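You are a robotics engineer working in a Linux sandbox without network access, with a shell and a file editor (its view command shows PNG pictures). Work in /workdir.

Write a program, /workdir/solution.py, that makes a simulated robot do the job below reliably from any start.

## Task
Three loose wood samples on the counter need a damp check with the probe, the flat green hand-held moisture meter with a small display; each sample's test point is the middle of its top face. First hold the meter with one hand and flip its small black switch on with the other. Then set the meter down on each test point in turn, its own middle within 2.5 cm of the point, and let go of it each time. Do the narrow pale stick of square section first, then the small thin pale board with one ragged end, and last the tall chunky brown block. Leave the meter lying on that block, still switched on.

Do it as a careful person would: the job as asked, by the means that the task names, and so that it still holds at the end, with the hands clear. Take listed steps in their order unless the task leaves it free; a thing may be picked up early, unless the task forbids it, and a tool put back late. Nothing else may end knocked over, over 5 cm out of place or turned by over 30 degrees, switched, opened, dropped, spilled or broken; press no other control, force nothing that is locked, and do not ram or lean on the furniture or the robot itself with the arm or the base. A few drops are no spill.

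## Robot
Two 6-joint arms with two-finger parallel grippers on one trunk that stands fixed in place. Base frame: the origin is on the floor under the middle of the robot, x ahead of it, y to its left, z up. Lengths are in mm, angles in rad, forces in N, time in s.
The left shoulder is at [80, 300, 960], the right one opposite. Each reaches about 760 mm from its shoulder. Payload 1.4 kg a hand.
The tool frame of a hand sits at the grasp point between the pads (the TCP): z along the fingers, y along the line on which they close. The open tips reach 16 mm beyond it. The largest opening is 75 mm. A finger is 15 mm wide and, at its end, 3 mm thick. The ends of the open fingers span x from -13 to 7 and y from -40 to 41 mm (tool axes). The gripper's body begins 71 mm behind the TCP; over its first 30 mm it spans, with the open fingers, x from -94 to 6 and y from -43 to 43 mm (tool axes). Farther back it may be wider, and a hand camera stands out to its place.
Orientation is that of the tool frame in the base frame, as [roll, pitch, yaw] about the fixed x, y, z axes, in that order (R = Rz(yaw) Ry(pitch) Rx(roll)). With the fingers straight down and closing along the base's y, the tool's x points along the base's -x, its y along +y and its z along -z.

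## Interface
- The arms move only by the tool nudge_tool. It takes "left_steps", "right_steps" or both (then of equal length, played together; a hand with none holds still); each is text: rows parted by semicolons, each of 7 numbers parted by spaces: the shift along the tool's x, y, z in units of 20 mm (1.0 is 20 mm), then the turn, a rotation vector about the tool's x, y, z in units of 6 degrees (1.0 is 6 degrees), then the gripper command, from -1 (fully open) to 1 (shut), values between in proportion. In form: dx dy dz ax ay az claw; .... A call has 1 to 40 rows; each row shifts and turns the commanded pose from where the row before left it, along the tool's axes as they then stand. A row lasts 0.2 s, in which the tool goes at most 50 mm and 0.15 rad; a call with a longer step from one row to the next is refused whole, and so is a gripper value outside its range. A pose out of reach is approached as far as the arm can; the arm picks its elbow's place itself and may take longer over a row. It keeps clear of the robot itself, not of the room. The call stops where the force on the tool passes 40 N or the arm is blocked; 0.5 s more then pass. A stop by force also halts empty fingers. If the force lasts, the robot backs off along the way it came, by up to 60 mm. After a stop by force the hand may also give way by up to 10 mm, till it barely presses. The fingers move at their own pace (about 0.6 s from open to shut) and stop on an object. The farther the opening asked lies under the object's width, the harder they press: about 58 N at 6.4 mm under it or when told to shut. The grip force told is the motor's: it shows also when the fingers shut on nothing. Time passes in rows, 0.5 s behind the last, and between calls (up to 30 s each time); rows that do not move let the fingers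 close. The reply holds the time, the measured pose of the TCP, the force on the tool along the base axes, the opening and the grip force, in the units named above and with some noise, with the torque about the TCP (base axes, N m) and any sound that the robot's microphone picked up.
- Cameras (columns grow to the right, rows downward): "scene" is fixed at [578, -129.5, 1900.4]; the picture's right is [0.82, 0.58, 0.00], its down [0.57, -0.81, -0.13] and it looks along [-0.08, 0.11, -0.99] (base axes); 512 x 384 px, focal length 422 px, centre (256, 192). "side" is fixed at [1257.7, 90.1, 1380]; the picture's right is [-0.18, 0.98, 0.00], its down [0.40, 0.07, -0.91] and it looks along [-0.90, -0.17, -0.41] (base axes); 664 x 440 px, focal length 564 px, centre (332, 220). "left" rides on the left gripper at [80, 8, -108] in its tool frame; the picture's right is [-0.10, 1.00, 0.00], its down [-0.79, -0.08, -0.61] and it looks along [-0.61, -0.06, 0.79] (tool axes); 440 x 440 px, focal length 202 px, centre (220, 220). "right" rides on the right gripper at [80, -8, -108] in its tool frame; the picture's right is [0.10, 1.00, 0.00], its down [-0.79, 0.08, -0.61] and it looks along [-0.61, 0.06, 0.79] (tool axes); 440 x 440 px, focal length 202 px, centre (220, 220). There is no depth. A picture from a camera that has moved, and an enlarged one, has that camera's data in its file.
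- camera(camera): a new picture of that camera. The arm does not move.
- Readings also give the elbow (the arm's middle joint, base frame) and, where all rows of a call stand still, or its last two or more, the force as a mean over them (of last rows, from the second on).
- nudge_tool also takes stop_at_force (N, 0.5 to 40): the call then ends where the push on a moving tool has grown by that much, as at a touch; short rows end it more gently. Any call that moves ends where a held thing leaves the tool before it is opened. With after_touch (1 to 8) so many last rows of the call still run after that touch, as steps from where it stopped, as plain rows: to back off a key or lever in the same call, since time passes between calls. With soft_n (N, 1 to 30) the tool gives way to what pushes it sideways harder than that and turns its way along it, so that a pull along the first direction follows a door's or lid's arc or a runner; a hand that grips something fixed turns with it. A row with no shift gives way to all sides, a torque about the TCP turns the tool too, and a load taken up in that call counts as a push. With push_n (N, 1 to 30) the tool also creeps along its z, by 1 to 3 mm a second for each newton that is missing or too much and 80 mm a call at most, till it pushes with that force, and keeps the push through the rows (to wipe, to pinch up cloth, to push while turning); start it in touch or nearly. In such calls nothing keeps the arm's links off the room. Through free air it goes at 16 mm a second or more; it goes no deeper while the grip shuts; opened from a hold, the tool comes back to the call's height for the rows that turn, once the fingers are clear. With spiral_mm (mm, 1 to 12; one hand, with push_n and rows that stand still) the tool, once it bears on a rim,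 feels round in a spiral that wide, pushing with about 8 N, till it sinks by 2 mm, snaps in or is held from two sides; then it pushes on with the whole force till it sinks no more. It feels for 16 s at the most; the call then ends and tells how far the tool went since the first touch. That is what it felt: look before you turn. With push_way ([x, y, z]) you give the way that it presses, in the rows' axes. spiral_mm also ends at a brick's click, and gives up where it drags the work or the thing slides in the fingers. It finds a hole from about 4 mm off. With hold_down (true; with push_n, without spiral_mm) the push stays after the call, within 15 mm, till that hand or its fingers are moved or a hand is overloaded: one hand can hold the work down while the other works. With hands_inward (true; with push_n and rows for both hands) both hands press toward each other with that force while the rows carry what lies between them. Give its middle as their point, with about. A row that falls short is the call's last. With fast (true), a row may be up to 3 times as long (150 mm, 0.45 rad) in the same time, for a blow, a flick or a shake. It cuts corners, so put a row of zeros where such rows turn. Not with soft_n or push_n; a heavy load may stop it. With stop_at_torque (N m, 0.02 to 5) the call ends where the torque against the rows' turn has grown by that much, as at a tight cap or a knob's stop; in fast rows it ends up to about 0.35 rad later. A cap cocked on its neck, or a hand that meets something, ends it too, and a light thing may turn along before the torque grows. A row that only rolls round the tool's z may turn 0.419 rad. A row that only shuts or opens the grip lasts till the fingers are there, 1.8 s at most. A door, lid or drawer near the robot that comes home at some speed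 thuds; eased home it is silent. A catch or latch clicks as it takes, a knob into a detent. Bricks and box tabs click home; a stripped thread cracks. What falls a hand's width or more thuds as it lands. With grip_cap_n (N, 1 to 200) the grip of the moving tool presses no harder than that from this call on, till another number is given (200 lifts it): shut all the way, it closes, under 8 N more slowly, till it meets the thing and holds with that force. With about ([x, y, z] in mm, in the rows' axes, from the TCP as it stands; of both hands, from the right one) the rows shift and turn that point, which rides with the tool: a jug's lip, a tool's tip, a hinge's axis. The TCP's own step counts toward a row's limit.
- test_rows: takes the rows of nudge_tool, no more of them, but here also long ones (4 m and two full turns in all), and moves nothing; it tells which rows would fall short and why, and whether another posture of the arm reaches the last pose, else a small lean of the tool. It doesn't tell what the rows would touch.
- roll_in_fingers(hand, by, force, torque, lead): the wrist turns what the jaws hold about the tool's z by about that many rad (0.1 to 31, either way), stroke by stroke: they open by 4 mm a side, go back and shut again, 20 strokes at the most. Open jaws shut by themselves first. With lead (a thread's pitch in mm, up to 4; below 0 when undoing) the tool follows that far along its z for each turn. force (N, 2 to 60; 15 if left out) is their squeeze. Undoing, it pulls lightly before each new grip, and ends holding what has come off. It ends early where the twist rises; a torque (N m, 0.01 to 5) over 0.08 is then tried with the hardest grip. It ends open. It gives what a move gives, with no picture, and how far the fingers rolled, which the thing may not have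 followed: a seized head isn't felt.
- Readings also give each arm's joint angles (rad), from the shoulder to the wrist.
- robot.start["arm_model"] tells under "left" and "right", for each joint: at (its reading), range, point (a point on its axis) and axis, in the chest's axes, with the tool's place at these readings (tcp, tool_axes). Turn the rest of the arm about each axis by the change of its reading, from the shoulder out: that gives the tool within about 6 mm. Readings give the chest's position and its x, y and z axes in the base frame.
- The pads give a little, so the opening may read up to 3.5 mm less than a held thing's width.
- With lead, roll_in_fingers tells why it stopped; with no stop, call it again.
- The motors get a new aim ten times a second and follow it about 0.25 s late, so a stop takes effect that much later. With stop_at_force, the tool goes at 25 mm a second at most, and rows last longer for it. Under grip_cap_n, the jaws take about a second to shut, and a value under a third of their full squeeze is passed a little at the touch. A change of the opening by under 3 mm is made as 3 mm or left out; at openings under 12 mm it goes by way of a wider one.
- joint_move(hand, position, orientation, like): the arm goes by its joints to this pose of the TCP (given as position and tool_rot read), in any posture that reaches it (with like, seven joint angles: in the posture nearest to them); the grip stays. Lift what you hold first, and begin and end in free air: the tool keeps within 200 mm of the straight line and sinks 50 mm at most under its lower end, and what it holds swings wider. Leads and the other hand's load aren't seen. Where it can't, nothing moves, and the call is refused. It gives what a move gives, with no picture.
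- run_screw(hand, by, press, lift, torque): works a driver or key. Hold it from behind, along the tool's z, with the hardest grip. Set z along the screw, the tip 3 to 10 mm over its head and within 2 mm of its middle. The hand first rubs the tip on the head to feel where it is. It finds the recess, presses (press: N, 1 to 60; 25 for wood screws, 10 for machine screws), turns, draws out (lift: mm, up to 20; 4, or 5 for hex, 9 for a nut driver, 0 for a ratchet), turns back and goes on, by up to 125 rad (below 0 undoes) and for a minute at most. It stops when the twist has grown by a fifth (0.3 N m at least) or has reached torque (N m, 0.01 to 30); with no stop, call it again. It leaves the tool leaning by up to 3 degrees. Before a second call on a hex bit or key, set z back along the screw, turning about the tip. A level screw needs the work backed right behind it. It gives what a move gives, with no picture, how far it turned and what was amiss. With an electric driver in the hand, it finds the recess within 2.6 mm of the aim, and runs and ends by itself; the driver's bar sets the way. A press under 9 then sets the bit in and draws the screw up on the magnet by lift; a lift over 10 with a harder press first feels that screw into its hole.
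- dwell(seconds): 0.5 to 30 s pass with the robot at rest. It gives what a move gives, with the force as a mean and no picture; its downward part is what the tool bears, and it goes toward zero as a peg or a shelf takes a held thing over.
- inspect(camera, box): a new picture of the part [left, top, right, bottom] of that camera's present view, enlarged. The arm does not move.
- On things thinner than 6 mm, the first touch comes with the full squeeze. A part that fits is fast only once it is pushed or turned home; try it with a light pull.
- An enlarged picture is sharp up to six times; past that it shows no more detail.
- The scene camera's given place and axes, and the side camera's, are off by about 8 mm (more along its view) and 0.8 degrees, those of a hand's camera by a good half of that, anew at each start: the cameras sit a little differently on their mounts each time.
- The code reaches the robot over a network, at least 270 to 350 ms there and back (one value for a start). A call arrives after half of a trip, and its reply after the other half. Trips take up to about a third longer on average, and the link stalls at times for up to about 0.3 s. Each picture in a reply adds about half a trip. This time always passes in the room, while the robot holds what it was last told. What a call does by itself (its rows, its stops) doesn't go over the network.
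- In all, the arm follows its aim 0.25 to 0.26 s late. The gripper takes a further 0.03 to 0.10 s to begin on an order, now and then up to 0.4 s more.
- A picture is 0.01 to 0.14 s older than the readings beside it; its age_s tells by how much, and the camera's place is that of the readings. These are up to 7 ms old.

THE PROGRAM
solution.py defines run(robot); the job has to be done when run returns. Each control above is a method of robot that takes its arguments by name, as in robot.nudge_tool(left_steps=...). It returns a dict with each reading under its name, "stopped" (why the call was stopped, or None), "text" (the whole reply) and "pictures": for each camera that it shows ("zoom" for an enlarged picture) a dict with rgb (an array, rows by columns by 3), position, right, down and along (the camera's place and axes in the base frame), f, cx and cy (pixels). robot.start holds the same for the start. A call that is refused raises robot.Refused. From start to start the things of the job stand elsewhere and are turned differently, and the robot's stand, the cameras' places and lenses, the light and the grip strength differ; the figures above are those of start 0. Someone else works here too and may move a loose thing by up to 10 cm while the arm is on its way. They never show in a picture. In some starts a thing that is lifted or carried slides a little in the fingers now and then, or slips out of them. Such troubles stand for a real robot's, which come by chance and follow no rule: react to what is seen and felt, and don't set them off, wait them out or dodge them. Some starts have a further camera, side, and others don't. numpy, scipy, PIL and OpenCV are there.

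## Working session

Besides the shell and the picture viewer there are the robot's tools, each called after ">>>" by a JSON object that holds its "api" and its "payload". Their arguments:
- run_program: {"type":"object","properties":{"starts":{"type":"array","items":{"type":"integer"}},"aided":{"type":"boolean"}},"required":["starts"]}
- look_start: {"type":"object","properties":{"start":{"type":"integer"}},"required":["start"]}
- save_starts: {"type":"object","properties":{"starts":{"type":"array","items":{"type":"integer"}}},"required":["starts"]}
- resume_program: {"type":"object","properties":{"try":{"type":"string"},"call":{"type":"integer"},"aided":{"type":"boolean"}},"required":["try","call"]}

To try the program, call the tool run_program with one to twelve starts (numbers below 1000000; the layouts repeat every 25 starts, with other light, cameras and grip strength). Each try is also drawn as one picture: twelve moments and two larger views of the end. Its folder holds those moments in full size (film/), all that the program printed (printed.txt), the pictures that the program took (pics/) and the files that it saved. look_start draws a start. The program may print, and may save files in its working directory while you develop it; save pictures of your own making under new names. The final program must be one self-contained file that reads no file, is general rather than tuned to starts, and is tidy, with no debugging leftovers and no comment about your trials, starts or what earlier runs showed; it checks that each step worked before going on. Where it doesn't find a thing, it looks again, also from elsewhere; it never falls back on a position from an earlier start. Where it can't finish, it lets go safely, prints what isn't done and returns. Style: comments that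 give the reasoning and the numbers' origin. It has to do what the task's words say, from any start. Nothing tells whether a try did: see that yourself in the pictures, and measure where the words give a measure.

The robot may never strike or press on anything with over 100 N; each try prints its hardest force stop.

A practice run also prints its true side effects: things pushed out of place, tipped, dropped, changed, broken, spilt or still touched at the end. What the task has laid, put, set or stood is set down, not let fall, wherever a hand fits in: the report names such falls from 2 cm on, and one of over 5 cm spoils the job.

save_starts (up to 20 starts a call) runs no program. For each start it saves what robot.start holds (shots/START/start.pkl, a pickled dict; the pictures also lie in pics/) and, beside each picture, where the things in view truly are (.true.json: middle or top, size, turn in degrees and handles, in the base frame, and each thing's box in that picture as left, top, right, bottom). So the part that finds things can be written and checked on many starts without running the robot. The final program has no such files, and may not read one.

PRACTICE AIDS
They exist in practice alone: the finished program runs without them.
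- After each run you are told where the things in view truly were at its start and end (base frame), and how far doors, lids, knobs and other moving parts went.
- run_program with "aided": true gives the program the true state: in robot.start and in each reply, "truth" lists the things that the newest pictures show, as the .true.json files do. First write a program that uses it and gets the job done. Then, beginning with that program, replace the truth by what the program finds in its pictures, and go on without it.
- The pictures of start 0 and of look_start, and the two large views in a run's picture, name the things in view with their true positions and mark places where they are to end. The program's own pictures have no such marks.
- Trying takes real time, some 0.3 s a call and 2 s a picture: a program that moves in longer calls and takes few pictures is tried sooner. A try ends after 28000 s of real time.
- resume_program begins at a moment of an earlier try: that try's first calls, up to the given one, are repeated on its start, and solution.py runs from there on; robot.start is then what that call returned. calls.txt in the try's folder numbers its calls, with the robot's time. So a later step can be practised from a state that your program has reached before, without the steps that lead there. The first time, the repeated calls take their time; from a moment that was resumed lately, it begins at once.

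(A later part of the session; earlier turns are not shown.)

View /workdir/dev/m0.png

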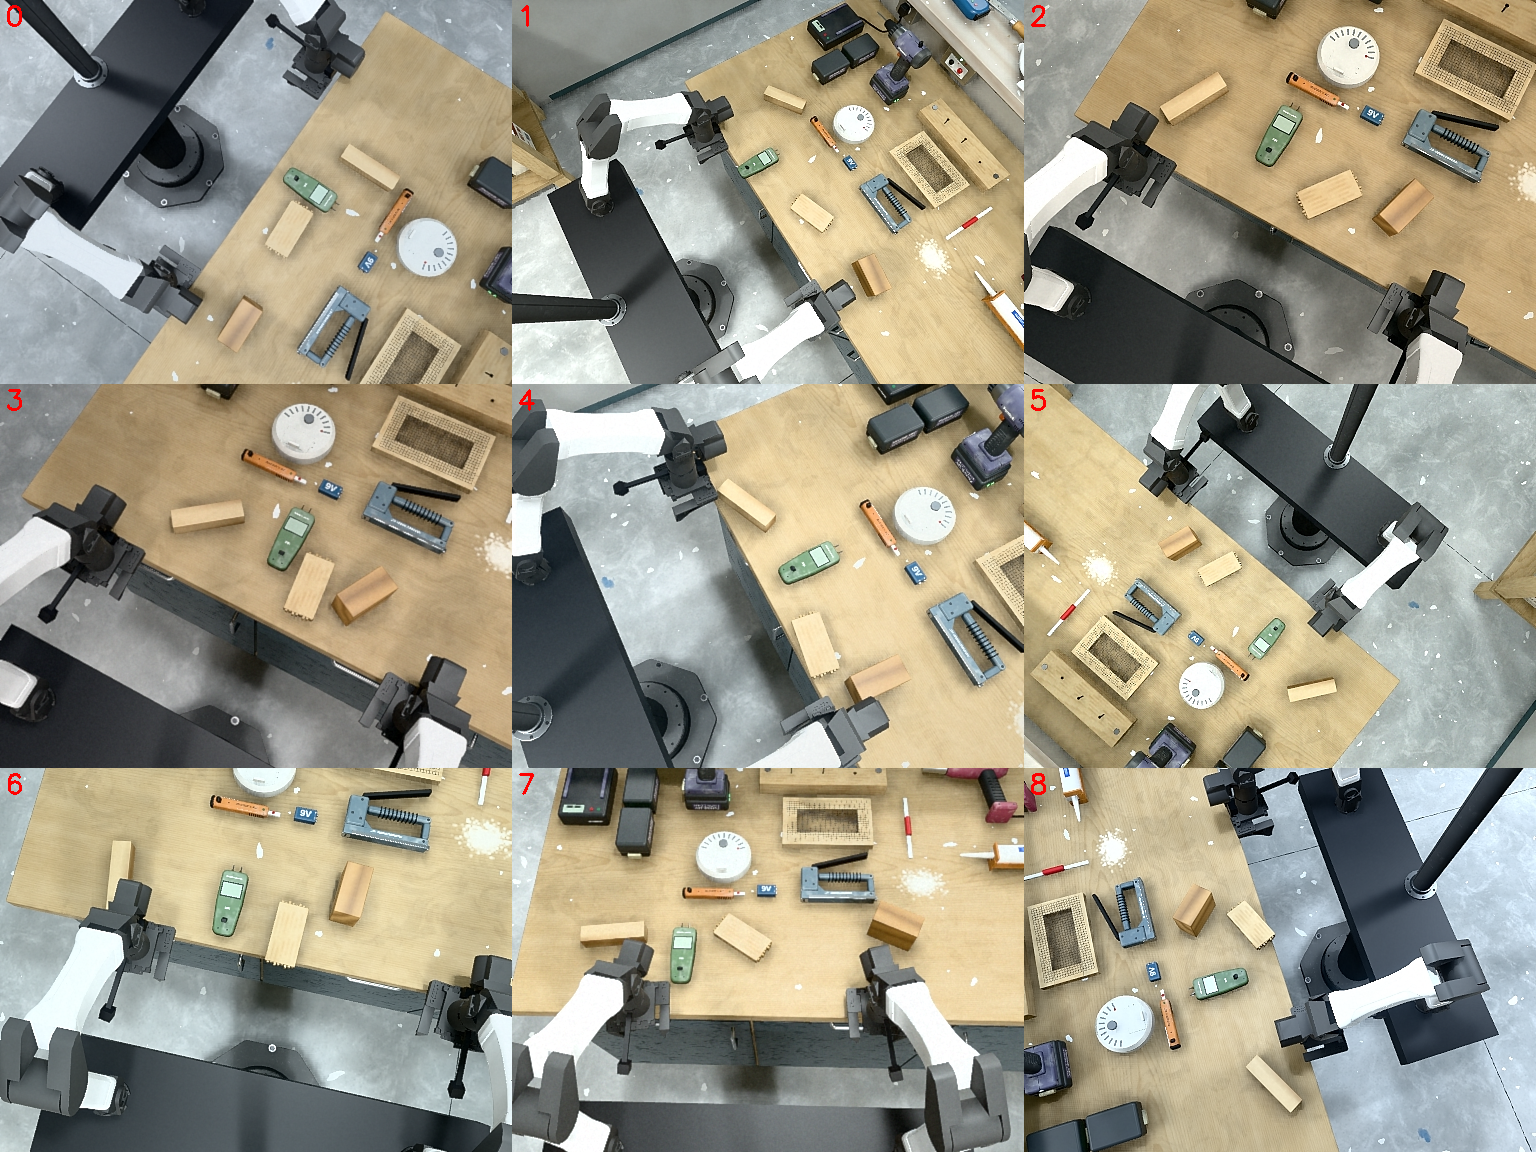

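View /workdir/dev/m9.png

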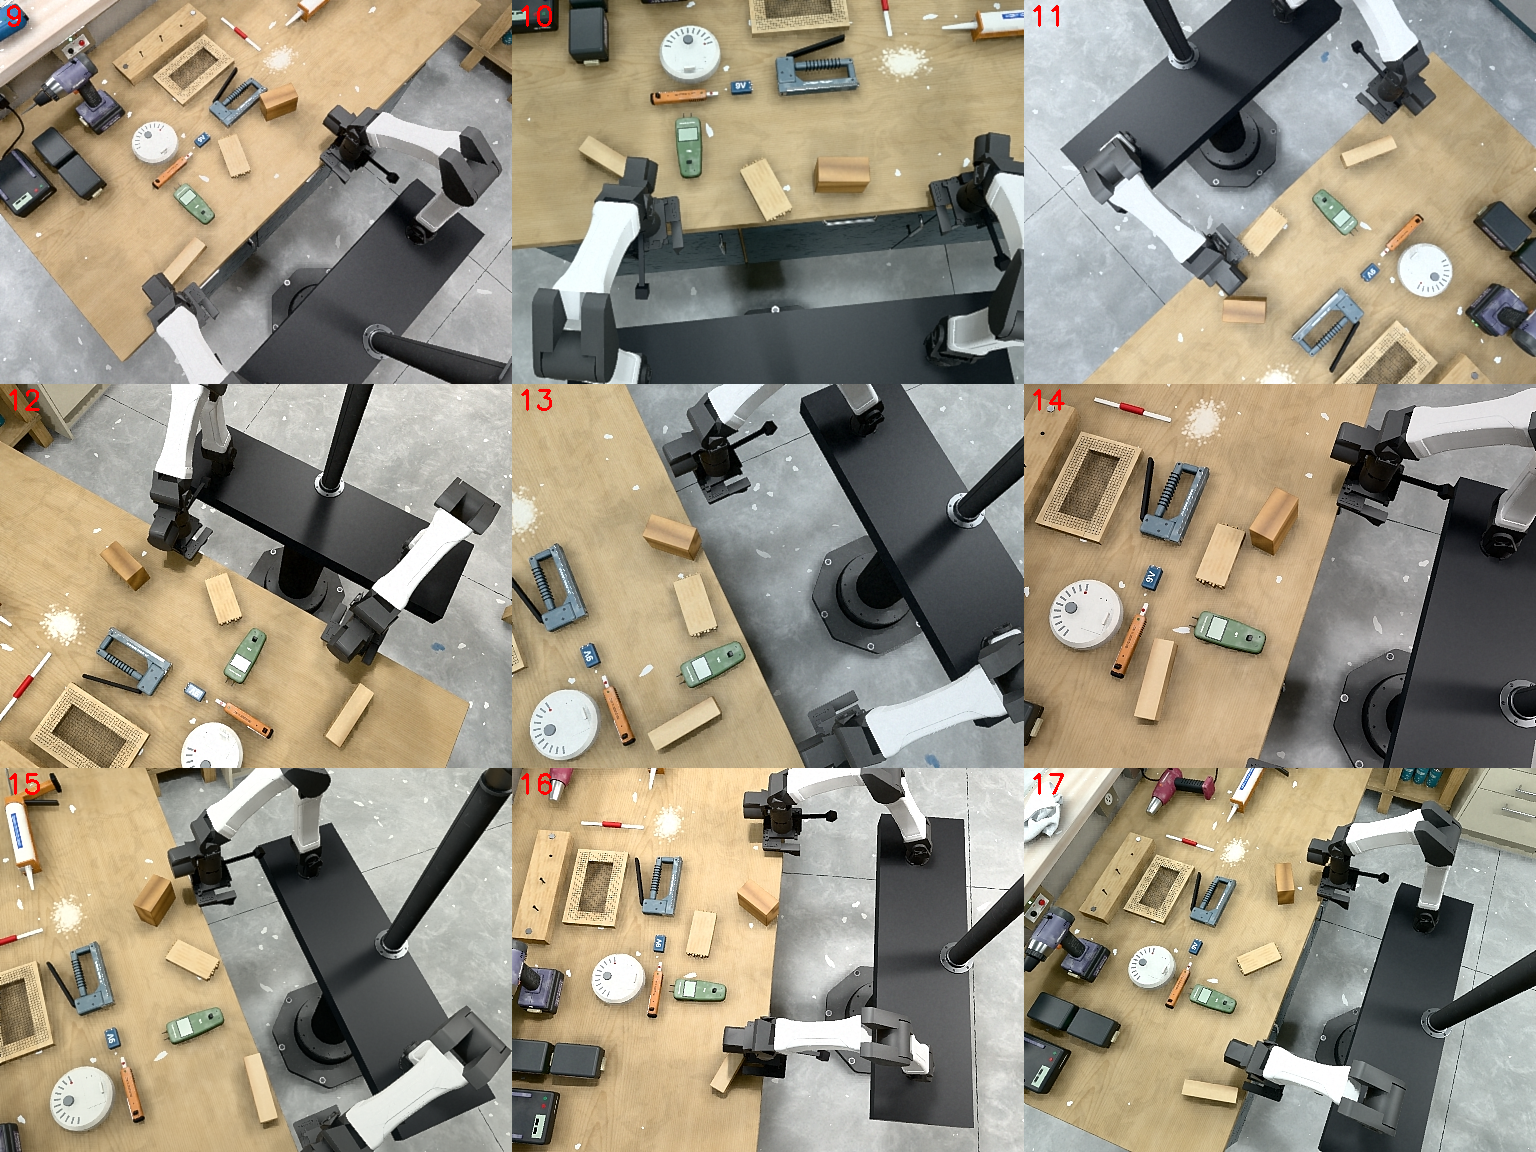

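View /workdir/dev/m18.png

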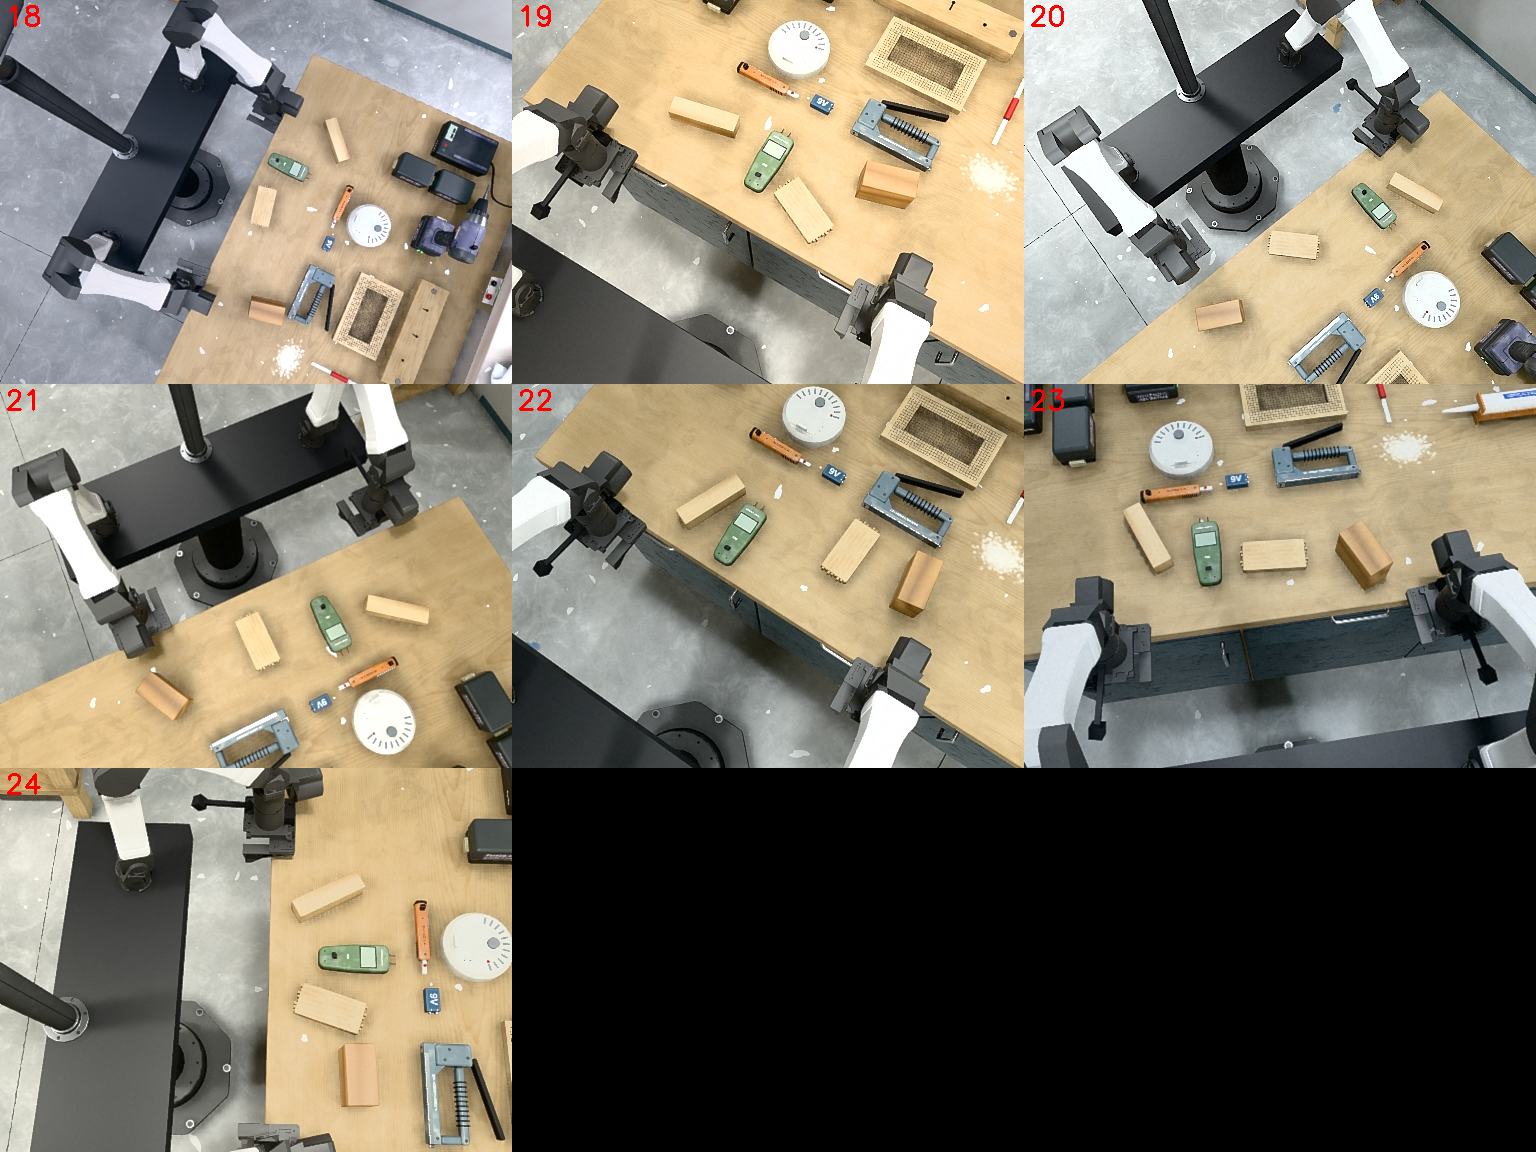

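```bash
cd /workdir; cat > dev/kin.py <<'E'
import numpy as np, pickle, json
from scipy.spatial.transform import Rotation as Rot
def truth(s):
    d=pickle.load(open(f'/workdir/shots/{s}/start.pkl','rb'))
    T={}
    for c in d['pictures']:
        for t in json.load(open(f'/workdir/shots/{s}/pics/000_{c}.true.json'))['things']:
            T[t['name']]=t
    return d,T
def rod(a,th):
    K=np.array([[0,-a[2],a[1]],[a[2],0,-a[0]],[-a[1],a[0],0]])
    return np.eye(3)+np.sin(th)*K+(1-np.cos(th))*K@K
class Arm:
    def __init__(s,start,side):
        m=start['arm_model'][side]; keep=[0,1,3,4,5,6]
        o=np.array(start['chest position'])
        s.at=np.array(m['at'])[keep]; s.rng=np.array(m['range'])[keep]
        s.pt=np.array(m['point'])[keep]+o; s.ax=np.array(m['axis'])[keep]; s.ax/=np.linalg.norm(s.ax,axis=1)[:,None]
        s.tcp=np.array(m['tcp'])+o; s.R0=Rot.from_matrix(np.array(m['tool_axes']).T).as_matrix()
    def fk(s,q):
        R=np.eye(3);t=np.zeros(3);P=[];A=[]
        for i in range(6):
            P.append(R@s.pt[i]+t);A.append(R@s.ax[i])
            Ri=rod(s.ax[i],q[i]-s.at[i])
            t=t+R@(s.pt[i]-Ri@s.pt[i]);R=R@Ri
        return R@s.tcp+t,R@s.R0,np.array(P),np.array(A)
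    def ik(s,p,R,q0=None):
        q=(s.at if q0 is None else q0).copy()
        for it in range(60):
            pp,RR,P,A=s.fk(q)
            e=np.r_[p-pp,200*Rot.from_matrix(R@RR.T).as_rotvec()]
            if np.linalg.norm(e)<0.3: return q,0
            J=np.vstack([np.cross(A,pp-P).T,200*A.T])
            dq=np.linalg.solve(J.T@J+25*np.eye(6),J.T@e)
            dq*=min(1,0.4/abs(dq).max())
            q=np.clip(q+dq,s.rng[:,0],s.rng[:,1])
        return q,np.linalg.norm(e)
def Rt(yaw,tilt):
    c,s=np.cos(tilt),np.sin(tilt)
    return rod([0,0,1],yaw)@np.array([[-c,0,-s],[0,1,0],[s,0,-c]]).T
E
cat > dev/reach.py <<'E'
from kin import *
d,T=truth(0)
A={h:Arm(d,h) for h in('left','right')}
print(A['left'].fk(np.array([0,0,0,0,np.pi/2,0])))
print(A['left'].fk(np.array([0,0,np.pi/2,0,np.pi/2,0])))
def mintilt(h,c,yaws,off):
    for t in range(0,70,5):
        ok=[]
        for y in yaws:
            yy=np.radians(y)
            p=np.array(c)-off*np.array([np.cos(yy),np.sin(yy),0])
            q,e=A[h].ik(p,Rt(yy,np.radians(t)))
            if e==0 and q[2]>0.45: ok.append(y)
        if ok: return t,ok[0],ok[-1]
    return None
for s in range(25):
    d,T=truth(s)
    c=np.array(T['moisture meter']['centre'])+[0,0,6]
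    out=[f"{s:2d} meter L {mintilt('left',c,[0],0)} R {mintilt('right',c,[0],0)}"]
    for n,hs in (('pale offcut',['left']),('rough trim block',['left','right']),('oak block',['right'])):
        c=np.array(T[n]['centre']);c[2]=T[n]['foot_top_z'][1]+18+20
        for h in hs: out.append(f"{n[:5]} {h[0]} {mintilt(h,c,range(-90,91,15),0)}")
    print(' | '.join(out))
E
cd dev; python3 reach.py
```

```text
(array([  63.85740646,  300.07064007, 1709.16667809]), array([[ 9.99999987e-01,  4.36291384e-05,  1.55087962e-04],
       [-4.36343981e-05,  9.99999998e-01,  3.39113863e-05],
       [-1.55086483e-04, -3.39181531e-05,  9.99999987e-01]]), array([[  59.9       ,  300.1       ,  919.        ],
       [  79.90024832,  300.10820094,  959.9       ],
       [  79.89519215,  300.04324183, 1223.84684267],
       [  19.84717475,  300.056458  , 1468.82248519],
       [ -19.65378665,  300.06720075, 1542.910365  ],
       [  19.85831005,  300.07486207, 1578.12462569]]), array([[ 0.00000000e+00,  0.00000000e+00, -1.00000000e+00],
       [-1.00524871e-05,  1.00000000e+00,  0.00000000e+00],
       [-1.00524871e-05,  1.00000000e+00,  1.91601637e-19],
       [-1.00524871e-05,  1.00000000e+00,  6.39988784e-19],
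       [-9.99999979e-01, -1.00524869e-05,  2.02513407e-04],
       [-1.30057574e-04, -6.43329476e-06, -9.99999992e-01]]))
(array([ 565.21502727,  300.07567996, 1239.88462809]), array([[-1.55085943e-04, -4.39706401e-05,  9.99999987e-01],
       [-5.36884441e-05,  9.99999998e-01,  4.39623143e-05],
       [-9.99999987e-01, -5.36816255e-05, -1.55088303e-04]]), array([[  59.9       ,  300.1       ,  919.        ],
       [  79.90024832,  300.10820094,  959.9       ],
       [  79.89519215,  300.04324183, 1223.84684267],
       [ 324.87083453,  300.05952424, 1283.89485994],
       [ 398.95871421,  300.07140885, 1323.39582122],
       [ 434.17297483,  300.07902697, 1283.88372446]]), array([[ 0.00000000e+00,  0.00000000e+00, -1.00000000e+00],
       [-1.00524871e-05,  1.00000000e+00,  0.00000000e+00],
       [-1.00524871e-05,  1.00000000e+00,  1.91601637e-19],
       [-1.00524871e-05,  1.00000000e+00, -3.88982699e-19],
       [ 2.02513407e-04,  2.03576341e-09,  9.99999979e-01],
       [-9.99999991e-01, -1.64844743e-05,  1.30057639e-04]]))
 0 meter L (35, 0, 0) R (55, 0, 0) | pale  l (50, -30, 15) | rough l (50, -45, -15) | rough r (40, 15, 45) | oak b r (40, -15, 15)
 1 meter L (20, 0, 0) R (65, 0, 0) | pale  l (60, -15, 15) | rough l (55, -60, -15) | rough r (35, 15, 30) | oak b r (40, -15, 15)
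 2 meter L (25, 0, 0) R (55, 0, 0) | pale  l (15, -15, 15) | rough l (35, -60, -15) | rough r (20, -15, 60) | oak b r (25, -15, 45)
 3 meter L (35, 0, 0) R (40, 0, 0) | pale  l (15, -45, 15) | rough l (30, -60, -30) | rough r (15, 15, 45) | oak b r (20, -15, 45)
 4 meter L (45, 0, 0) R (50, 0, 0) | pale  l (20, -45, 30) | rough l (50, -60, -30) | rough r (20, -30, 75) | oak b r (35, -15, 30)
 5 meter L (15, 0, 0) R None | pale  l (30, -15, 45) | rough l (30, -75, -15) | rough r (20, -15, 75) | oak b r (20, -15, 45)
 6 meter L (5, 0, 0) R (55, 0, 0) | pale  l (0, -90, -90) | rough l (0, 75, 75) | rough r (20, 0, 75) | oak b r (35, 0, 60)
 7 meter L (0, 0, 0) R (60, 0, 0) | pale  l (10, 0, 15) | rough l (25, -60, 0) | rough r (35, 15, 60) | oak b r (20, 0, 0)
 8 meter L (20, 0, 0) R (55, 0, 0) | pale  l (0, -90, -90) | rough l (15, -90, 15) | rough r (15, -15, 90) | oak b r (35, 15, 30)
 9 meter L (25, 0, 0) R (55, 0, 0) | pale  l (0, -90, 90) | rough l (50, -45, -30) | rough r (35, 0, 45) | oak b r (35, -15, 15)
10 meter L (10, 0, 0) R (65, 0, 0) | pale  l (0, -90, -90) | rough l (0, 45, 75) | rough r (0, -75, -75) | oak b r (10, -30, 75)
11 meter L (40, 0, 0) R (40, 0, 0) | pale  l (15, -45, 15) | rough l (50, -75, -30) | rough r (0, -90, 90) | oak b r (35, -30, 30)
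12 meter L (20, 0, 0) R (35, 0, 0) | pale  l (10, -45, 60) | rough l (20, -45, -45) | rough r (0, -90, 90) | oak b r (15, -45, 45)
13 meter L (40, 0, 0) R (60, 0, 0) | pale  l (60, -30, 0) | rough l (50, -45, -30) | rough r (40, 0, 45) | oak b r (35, -15, 30)
14 meter L (20, 0, 0) R (35, 0, 0) | pale  l (35, -30, 15) | rough l (50, -45, -30) | rough r (30, 15, 30) | oak b r (20, -30, 60)
15 meter L (20, 0, 0) R (30, 0, 0) | pale  l (0, -90, 90) | rough l (35, -60, -45) | rough r (0, -90, -45) | oak b r (15, -30, 30)
16 meter L (35, 0, 0) R None | pale  l (15, -60, 60) | rough l (50, -45, -15) | rough r (50, 30, 30) | oak b r (25, 0, 60)
17 meter L (20, 0, 0) R None | pale  l (0, -90, -75) | rough l (25, -60, 0) | rough r (25, 30, 45) | oak b r (20, -30, 45)
18 meter L (0, 0, 0) R (55, 0, 0) | pale  l (25, -30, 30) | rough l (15, -60, -15) | rough r (20, 15, 60) | oak b r (35, -15, 30)
19 meter L (25, 0, 0) R (35, 0, 0) | pale  l (20, -45, 30) | rough l (30, -45, -45) | rough r (0, -90, -90) | oak b r (35, -15, 30)
20 meter L (25, 0, 0) R None | pale  l (35, -30, 15) | rough l (40, -60, -15) | rough r (20, 0, 45) | oak b r (20, 0, 0)
21 meter L (20, 0, 0) R (50, 0, 0) | pale  l (25, -15, 15) | rough l (35, -45, -30) | rough r (20, -15, 60) | oak b r (20, -15, 15)
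22 meter L (30, 0, 0) R (55, 0, 0) | pale  l (35, -45, 15) | rough l None | rough r (50, 0, 30) | oak b r (50, -15, 30)
23 meter L (20, 0, 0) R (55, 0, 0) | pale  l (25, -15, 0) | rough l (30, -60, -15) | rough r (30, 0, 60) | oak b r (15, -15, 45)
24 meter L (10, 0, 0) R (50, 0, 0) | pale  l (0, -90, 90) | rough l (15, -90, 15) | rough r (20, 15, 60) | oak b r (25, -15, 60)
```

```bash
cd /workdir; cat > solution.py <<'E'
import pickle, numpy as np
def run(robot):
    print([m for m in dir(robot) if not m.startswith('_')])
    st=robot.start
    T={t['name']:t for t in (st['truth'] if isinstance(st['truth'],list) else st['truth']['things'])}
    print(type(st['truth']))
    log=[]
    for cam in ('scene','side'):
      p=st['pictures'][cam]
      for n in ('moisture meter','pale offcut','rough trim block','oak block'):
        d=np.array(T[n]['centre'])-p['position']
        u=p['cx']+p['f']*(d@p['right'])/(d@p['along']); v=p['cy']+p['f']*(d@p['down'])/(d@p['along'])
        r=robot.inspect(camera=cam,box=[int(u-43),int(max(v-43,0)),int(u+43),int(min(v+43,p['rgb'].shape[0]))])
        print(r['text']); print({k:(x if k!='rgb' else x.shape) for k,x in r['pictures']['zoom'].items()})
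        log.append(r)
    r=robot.nudge_tool(left_steps='0 0 -1 0 0 0 -1;'*9+'0 0 -1 0 0 0 -1',right_steps='0 0 -1 0 0 0 -1;'*9+'0 0 -1 0 0 0 -1')
    print(r['text'], r.keys(), r['pictures'].keys())
    r=robot.nudge_tool(left_steps='0 0 0 0 0 0 -1')
    print(r['text'], r.keys(), r['pictures'].keys())
    r=robot.nudge_tool(left_steps='0 0 0 0 0 0 -1')
    print(r['text'])
    r=robot.test_rows(left_steps='-20 0 0 0 0 0 -1')
    print(r)
    r=robot.dwell(seconds=0.5)
    print(r['text'], r.keys())
    r=robot.camera(camera='scene')
    print(r['text'], r.keys())
    pickle.dump(log,open('log.pkl','wb'))
E
```

```text
(no output)
```

>>> {"api": "run_program", "payload": {"starts": [0], "aided": true}}

```text
start 0: the program ran to its end; ended at 11 s after 14 calls; force stops 0; side effects: none; picture: runs/003_start0/film.png
truly, at the start (base frame, mm): moisture meter middle [593.0, 59.0, 912.0], turned -90.0 degrees; meter switch middle [548.0, 59.0, 929.0], turned to -0.0 degrees (shut 0.0, open 50.0); pale offcut middle [672.0, 178.0, 919.0], turned -179.0 degrees; rough trim block middle [600.0, -45.0, 909.0], turned -87.0 degrees; oak block middle [628.0, -276.0, 940.0], turned 92.0 degrees; left bar drawer middle [723.0, 280.0, 760.0], slid to 0.0 (shut 0.0, open 360.0); middle bar drawer middle [723.0, -224.0, 760.0], slid to 0.0 (shut 0.0, open 360.0); pen switch middle [780.0, 173.0, 924.0], turned to -0.0 degrees (shut 0.0, open 50.0); voltage pen middle [781.0, 118.0, 910.0], turned -90.0 degrees; staple gun middle [807.0, -173.0, 912.0], turned -90.0 degrees
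truly, at the end (base frame, mm): moisture meter middle [593.0, 59.0, 912.0], turned -90.0 degrees; meter switch middle [548.0, 59.0, 929.0], turned to -0.0 degrees (shut 0.0, open 50.0); pale offcut middle [672.0, 178.0, 919.0], turned -179.0 degrees; rough trim block middle [600.0, -45.0, 909.0], turned -87.0 degrees; oak block middle [628.0, -276.0, 940.0], turned 92.0 degrees; left bar drawer middle [723.0, 280.0, 760.0], slid to 0.0 (shut 0.0, open 360.0); pen switch middle [780.0, 173.0, 924.0], turned to -0.0 degrees (shut 0.0, open 50.0); middle bar drawer middle [723.0, -224.0, 760.0], slid to 0.0 (shut 0.0, open 360.0); voltage pen middle [781.0, 118.0, 910.0], turned -90.0 degrees; staple gun middle [807.0, -173.0, 912.0], turned -90.0 degrees
truly, parts that move: meter switch turns from 0 (shut) to 50 (open) degrees: -0 at the start, -0 to -0 on the way, -0 at the end; left bar drawer slides from 0 (shut) to 360 (open) mm: 0 at the start, 0 to 0 on the way, 0 at the end; middle bar drawer slides from 0 (shut) to 360 (open) mm: 0 at the start, 0 to 0 on the way, 0 at the end; pen switch turns from 0 (shut) to 50 (open) degrees: -0 at the start, -0 to -0 on the way, -0 at the end
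0.0, 938.0]}, {'name': 'rough trim block', 'centre': [600.0, -45.0, 909.0], 'size': [120.0, 60.0, 19.0], 'yaw': -87.0, 'tilt': 0, 'foot_top_z': [900.0, 919.0]}, {'name': 'oak block', 'centre': [628.0, -276.0, 940.0], 'size': [100.0, 51.0, 80.0], 'yaw': 92.0, 'tilt': 0, 'foot_top_z': [900.0, 980.0]}, {'name': 'left bar drawer', 'centre': [723.0, 280.0, 760.0], 'handles': [[500.0, 280.0, 780.0]], 'moves': 'slides', 'axis': [-1.0, 0.0, 0.0], 'now': 0.0, 'shut_open': [0.0, 360.0]}, {'name': 'pen switch', 'centre': [780.0, 173.0, 924.0], 'handles': [[780.0, 174.0, 927.0]], 'moves': 'turns', 'axis': [1.0, 0.0, 0.0], 'pivot': [780.0, 170.0, 919.0], 'now': -0.0, 'shut_open': [0.0, 50.0]}, {'name': 'middle bar drawer', 'centre': [723.0, -224.0, 760.0], 'handles': [[500.0, -224.0, 780.0]], 'moves': 'slides', 'axis': [-1.0, 0.0, 0.0], 'now': 0.0, 'shut_open': [0.0, 360.0]}, {'name': 'voltage pen', 'centre': [781.0, 118.0, 910.0], 'size': [145.0, 24.0, 20.0], 'yaw': -90.0, 'tilt': 0, 'foot_top_z': [900.0, 920.0]}, {'name': 'staple gun', 'centre': [807.0, -173.0, 912.0], 'size': [176.0, 85.0, 24.0], 'yaw': -90.0, 'tilt': 0, 'foot_top_z': [900.0, 924.0], 'handles': [[827.0, -200.0, 912.0]]}], 'pictures': {}}
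time_s: 9.9
left_position: [393.9, 299.7, 1005.6]
left_tool_rot: [3.136, -0.011, 3.133]
left_ft_force: [-1.2, -0.2, -1.8]
left_mean force: [-1.6, -0.09, -1.71]
left_moment: [0.02, -0.03, 0.02]
left_gripper_width: 74.9
left_gripper_force: 0.1
left_joint angles: [0.003, 0.442, 0.0, 1.183, 1.527, 1.576, -0.005]
left_elbow: [193.1, 299.0, 1198.9]
right_position: [396.1, -299.6, 1011.4]
right_tool_rot: [-3.136, 0.009, -3.131]
right_ft_force: [-3.3, 0.3, -1.7]
right_mean force: [-3.57, -0.02, -2.27]
right_moment: [-0.01, 0.0, 0.02]
right_gripper_width: 74.9
right_gripper_force: 0.1
right_joint angles: [0.005, 0.435, 0.0, 1.166, 1.532, 1.576, -0.007]
right_elbow: [190.9, -298.9, 1199.1]
chest position: [-0.1, 0.1, 959.9]
chest axes: [[1.0, 0.0, 0.0], [0.0, 1.0, 0.0], [0.0, 0.0, 1.0]] dict_keys(['stopped', 'text', 'time_s', 'left_position', 'left_tool_rot', 'left_ft_force', 'left_mean force', 'left_moment', 'left_gripper_width', 'left_gripper_force', 'left_joint angles', 'left_elbow', 'right_position', 'right_tool_rot', 'right_ft_force', 'right_mean force', 'right_moment', 'right_gripper_width', 'right_gripper_force', 'right_joint angles', 'right_elbow', 'chest position', 'chest axes', 'truth', 'pictures'])
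taken dict_keys(['stopped', 'text', 'taken', 'truth', 'pictures'])
```

```bash
cd /workdir; ls -R runs/003_start0; cat runs/003_start0/calls.txt; cut -c1-600 runs/003_start0/printed.txt | head -120
```

```text
runs/003_start0:
calls.txt
film
film.png
log.pkl
pics
printed.txt
solution.py

runs/003_start0/film:
00_0s.png
01_0s.png
02_6s.png
03_6s.png
04_6s.png
05_6s.png
06_10s.png
07_10s.png
08_10s.png
09_10s.png
10_11s.png
11_11s.png

runs/003_start0/pics:
000_left.json
000_left.png
000_right.json
000_right.png
000_scene.json
000_scene.png
000_side.json
000_side.png
001_zoom.json
001_zoom.png
002_zoom.json
002_zoom.png
003_zoom.json
003_zoom.png
004_zoom.json
004_zoom.png
005_zoom.json
005_zoom.png
006_zoom.json
006_zoom.png
007_zoom.json
007_zoom.png
008_zoom.json
008_zoom.png
015_scene.json
015_scene.png
1 0.2 s inspect
2 0.7 s inspect
3 1.2 s inspect
4 1.7 s inspect
5 2.2 s inspect
6 2.7 s inspect
7 3.2 s inspect
8 3.8 s inspect
9 6.2 s nudge_tool
10 7.2 s nudge_tool
11 8.2 s nudge_tool
12 8.6 s test_rows
13 9.9 s dwell
14 10.2 s camera
['Refused', 'start']
<class 'list'>
4.46 times; it has an f, cx and cy of its own
{'position': array([ 578. , -129.5, 1900.4]), 'right': array([0.8151, 0.5793, 0.    ]), 'down': array([ 0.5744, -0.8082, -0.1298]), 'along': array([-0.0752,  0.1058, -0.9915]), 'f': 1885.9, 'cx': 28.3, 'cy': 223.3, 'age_s': 0.022, 'rgb': (384, 512, 3)}
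4.46 times; it has an f, cx and cy of its own
{'position': array([ 578. , -129.5, 1900.4]), 'right': array([0.8151, 0.5793, 0.    ]), 'down': array([ 0.5744, -0.8082, -0.1298]), 'along': array([-0.0752,  0.1058, -0.9915]), 'f': 1885.9, 'cx': -221.8, 'cy': 321.5, 'age_s': 0.031, 'rgb': (384, 512, 3)}
4.46 times; it has an f, cx and cy of its own
{'position': array([ 578. , -129.5, 1900.4]), 'right': array([0.8151, 0.5793, 0.    ]), 'down': array([ 0.5744, -0.8082, -0.1298]), 'along': array([-0.0752,  0.1058, -0.9915]), 'f': 1885.9, 'cx': 131.0, 'cy': 53.6, 'age_s': 0.04, 'rgb': (384, 512, 3)}
4.46 times; it has an f, cx and cy of its own
{'position': array([ 578. , -129.5, 1900.4]), 'right': array([0.8151, 0.5793, 0.    ]), 'down': array([ 0.5744, -0.8082, -0.1298]), 'along': array([-0.0752,  0.1058, -0.9915]), 'f': 1885.9, 'cx': 345.3, 'cy': -357.2, 'age_s': 0.05, 'rgb': (384, 512, 3)}
5.12 times; it has an f, cx and cy of its own
{'position': array([1257.7,   90.1, 1380. ]), 'right': array([-0.1828,  0.9831,  0.    ]), 'down': array([ 0.4029,  0.0749, -0.9122]), 'along': array([-0.8968, -0.1668, -0.4098]), 'f': 2884.2, 'cx': 4.6, 'cy': -347.9, 'age_s': 0.024, 'rgb': (440, 664, 3)}
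5.12 times; it has an f, cx and cy of its own
{'position': array([1257.7,   90.1, 1380. ]), 'right': array([-0.1828,  0.9831,  0.    ]), 'down': array([ 0.4029,  0.0749, -0.9122]), 'along': array([-0.8968, -0.1668, -0.4098]), 'f': 2884.2, 'cx': -461.0, 'cy': -567.9, 'age_s': 0.033, 'rgb': (440, 664, 3)}
5.12 times; it has an f, cx and cy of its own
{'position': array([1257.7,   90.1, 1380. ]), 'right': array([-0.1828,  0.9831,  0.    ]), 'down': array([ 0.4029,  0.0749, -0.9122]), 'along': array([-0.8968, -0.1668, -0.4098]), 'f': 2884.2, 'cx': 378.0, 'cy': -332.6, 'age_s': 0.042, 'rgb': (440, 664, 3)}
5.12 times; it has an f, cx and cy of its own
{'position': array([1257.7,   90.1, 1380. ]), 'right': array([-0.1828,  0.9831,  0.    ]), 'down': array([ 0.4029,  0.0749, -0.9122]), 'along': array([-0.8968, -0.1668, -0.4098]), 'f': 2884.2, 'cx': 1212.0, 'cy': -209.8, 'age_s': 0.041, 'rgb': (440, 664, 3)}
time_s: 6.2
left_position: [393.8, 299.6, 1005.4]
left_tool_rot: [3.136, -0.012, 3.133]
left_ft_force: [-1.4, -1.1, -2.3]
left_moment: [-0.01, -0.01, -0.02]
left_gripper_width: 74.9
left_gripper_force: 0.1
left_joint angles: [0.005, 0.442, 0.0, 1.183, 1.527, 1.576, -0.005]
left_elbow: [193.1, 299.0, 1198.9]
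left hand out of reach, approached as far as the arm can: row 7 (row 7: joint 4 at its end (1 is at the shoulder); short by 21.0 mm and 0.0 rad)
right_position: [395.9, -299.7, 1011.4]
right_tool_rot: [-3.136, 0.009, -3.131]
right_ft_force: [-4.8, 0.8, -2.2]
right_moment: [0.02, -0.04, 0.02]
right_gripper_width: 74.9
right_gripper_force: 0.0
right_joint angles: [0.005, 0.435, 0.0, 1.166, 1.532, 1.576, -0.007]
right_elbow: [190.9, -298.9, 1199.1]
right hand out of reach, approached as far as the arm can: row 7 (row 7: joint 4 at its end (1 is at the shoulder); short by 15.0 mm and 0.0 rad)
left joints allow a turn about the tool's z of: [2.094, -2.094]
right joints allow a turn about the tool's z of: [2.094, -2.094]
chest position: [-0.1, 0.1, 959.9]
chest axes: [[1.0, 0.0, 0.0], [0.0, 1.0, 0.0], [0.0, 0.0, 1.0]] dict_keys(['stopped', 'text', 'time_s', 'left_position', 'left_tool_rot', 'left_ft_force', 'left_moment', 'left_gripper_width', 'left_gripper_force', 'left_joint angles', 'left_elbow', 'left hand out of reach, approached as far as the arm can', 'right_position', 'right_tool_rot', 'right_ft_force', 'right_moment', 'right_gripper_width', 'right_gripper_force', 'right_joint angles', 'right_elbow', 'right hand out of reach, approached as far as the arm can', "left joints allow a turn about the tool's z of", "right joints allow a turn 
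time_s: 7.2
left_position: [393.9, 299.7, 1005.5]
left_tool_rot: [3.136, -0.012, 3.133]
left_ft_force: [-1.6, 0.0, -3.3]
left_mean force: [-1.64, -0.03, -2.18]
left_moment: [0.0, -0.03, 0.0]
left_gripper_width: 74.9
left_gripper_force: 0.0
left_joint angles: [0.005, 0.442, 0.0, 1.183, 1.527, 1.576, -0.005]
left_elbow: [193.1, 299.0, 1198.9]
right_position: [396.0, -299.6, 1011.3]
right_tool_rot: [-3.136, 0.009, -3.131]
right_ft_force: [-4.1, 0.5, -2.9]
right_mean force: [-3.87, -0.12, -2.42]
right_moment: [0.02, -0.03, -0.03]
right_gripper_width: 74.9
right_gripper_force: 0.1
right_joint angles: [0.005, 0.435, 0.0, 1.166, 1.532, 1.576, -0.007]
right_elbow: [190.9, -298.9, 1199.1]
left joints allow a turn about the tool's z of: [2.094, -2.094]
chest position: [-0.1, 0.1, 959.9]
chest axes: [[1.0, 0.0, 0.0], [0.0, 1.0, 0.0], [0.0, 0.0, 1.0]] dict_keys(['stopped', 'text', 'time_s', 'left_position', 'left_tool_rot', 'left_ft_force', 'left_mean force', 'left_moment', 'left_gripper_width', 'left_gripper_force', 'left_joint angles', 'left_elbow', 'right_position', 'right_tool_rot', 'right_ft_force', 'right_mean force', 'right_moment', 'right_gripper_width', 'right_gripper_force', 'right_joint angles', 'right_elbow', "left joints allow a turn about the tool's z of", 'chest position', 'chest axes', 'truth', 'pictures']) dict_keys([])
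time_s: 8.2
left_position: [393.9, 299.7, 1005.5]
left_tool_rot: [3.136, -0.011, 3.133]
left_ft_force: [-1.7, -0.3, -1.9]
left_mean force: [-1.46, 0.02, -2.16]
left_moment: [0.01, -0.03, 0.02]
left_gripper_width: 74.9
left_gripper_force: 0.0
left_joint angles: [0.005, 0.442, 0.0, 1.183, 1.527, 1.576, -0.005]
left_elbow: [193.1, 299.0, 1198.9]
right_position: [396.1, -299.6, 1011.4]
right_tool_rot: [-3.136, 0.009, -3.131]
right_ft_force: [-3.8, -0.5, -2.4]
right_mean force: [-3.78, -0.24, -2.16]
right_moment: [-0.01, 0.0, 0.03]
right_gripper_width: 74.9
right_gripper_force: 0.1
right_joint angles: [0.005, 0.435, 0.0, 1.166, 1.532, 1.576, -0.007]
right_elbow: [190.9, -298.9, 1199.1]
left joints allow a turn about the tool's z of: [2.094, -2.094]
chest position: [-0.1, 0.1, 959.9]
chest axes: [[1.0, 0.0, 0.0], [0.0, 1.0, 0.0], [0.0, 0.0, 1.0]]
{'stopped': None, 'text': 'left hand would fall short: row 1 (row 1: joint 4 at its end (1 is at the shoulder); short by 396.0 mm and 0.0 rad; no clear posture reaches the last pose from here)', 'left hand would fall short': 'row 1 (row 1: joint 4 at its end (1 is at the shoulder); short by 396.0 mm and 0.0 rad; no clear posture reaches the last pose from here)', 'truth': [{'name': 'moisture meter', 'centre': [593.0, 59.0, 912.0], 'size': [54.0, 145.0, 24.0], 'yaw': -90.0, 'tilt': 0, 'foot_top_z': [900.0, 924.0]}, {'name': 'meter switch', 'centre': [548.0, 59.0, 929.0], 'handles': [[547.0, 59.
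time_s: 9.9
left_position: [393.9, 299.7, 1005.6]
left_tool_rot: [3.136, -0.011, 3.133]
left_ft_force: [-1.2, -0.2, -1.8]
left_mean force: [-1.6, -0.09, -1.71]
left_moment: [0.02, -0.03, 0.02]
left_gripper_width: 74.9
left_gripper_force: 0.1
left_joint angles: [0.003, 0.442, 0.0, 1.183, 1.527, 1.576, -0.005]
left_elbow: [193.1, 299.0, 1198.9]
right_position: [396.1, -299.6, 1011.4]
right_tool_rot: [-3.136, 0.009, -3.131]
right_ft_force: [-3.3, 0.3, -1.7]
right_mean force: [-3.57, -0.02, -2.27]
right_moment: [-0.01, 0.0, 0.02]
right_gripper_width: 74.9
right_gripper_force: 0.1
right_joint angles: [0.005, 0.435, 0.0, 1.166, 1.532, 1.576, -0.007]
right_elbow: [190.9, -298.9, 1199.1]
chest position: [-0.1, 0.1, 959.9]
chest axes: [[1.0, 0.0, 0.0], [0.0, 1.0, 0.0], [0.0, 0.0, 1.0]] dict_keys(['stopped', 'text', 'time_s', 'left_position', 'left_tool_rot', 'left_ft_force', 'left_mean force', 'left_moment', 'left_gripper_width', 'left_gripper_force', 'left_joint angles', 'left_elbow', 'right_position', 'right_tool_rot', 'right_ft_force', 'right_mean force', 'right_moment', 'right_gripper_width', 'right_gripper_force', 'right_joint angles', 'right_elbow', 'chest position', 'chest axes', 'truth', 'pictures'])
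taken dict_keys(['stopped', 'text', 'taken', 'truth', 'pictures'])
```

```bash
cd /workdir; cat > dev/tile.py <<'E'
import sys, cv2, numpy as np
# tile.py out cols width files...
out,cols,w=sys.argv[1],int(sys.argv[2]),int(sys.argv[3]); ims=[]
for f in sys.argv[4:]:
    im=cv2.imread(f); im=cv2.resize(im,(w,int(im.shape[0]*w/im.shape[1])),interpolation=cv2.INTER_AREA if w<im.shape[1] else cv2.INTER_CUBIC)
    cv2.putText(im,f.split('/')[-1][:-4],(4,14),0,0.45,(0,0,255),1); ims.append(im)
h=max(i.shape[0] for i in ims)
ims=[np.vstack([i,np.zeros((h-i.shape[0],w,3),np.uint8)]) for i in ims]
while len(ims)%cols: ims.append(np.zeros((h,w,3),np.uint8))
cv2.imwrite(out,np.vstack([np.hstack(ims[i:i+cols]) for i in range(0,len(ims),cols)]))
E
python3 dev/tile.py dev/t.png 3 512 runs/003_start0/pics/00[1-8]_zoom.png runs/003_start0/pics/015_scene.png
```

```text
(no output)
```

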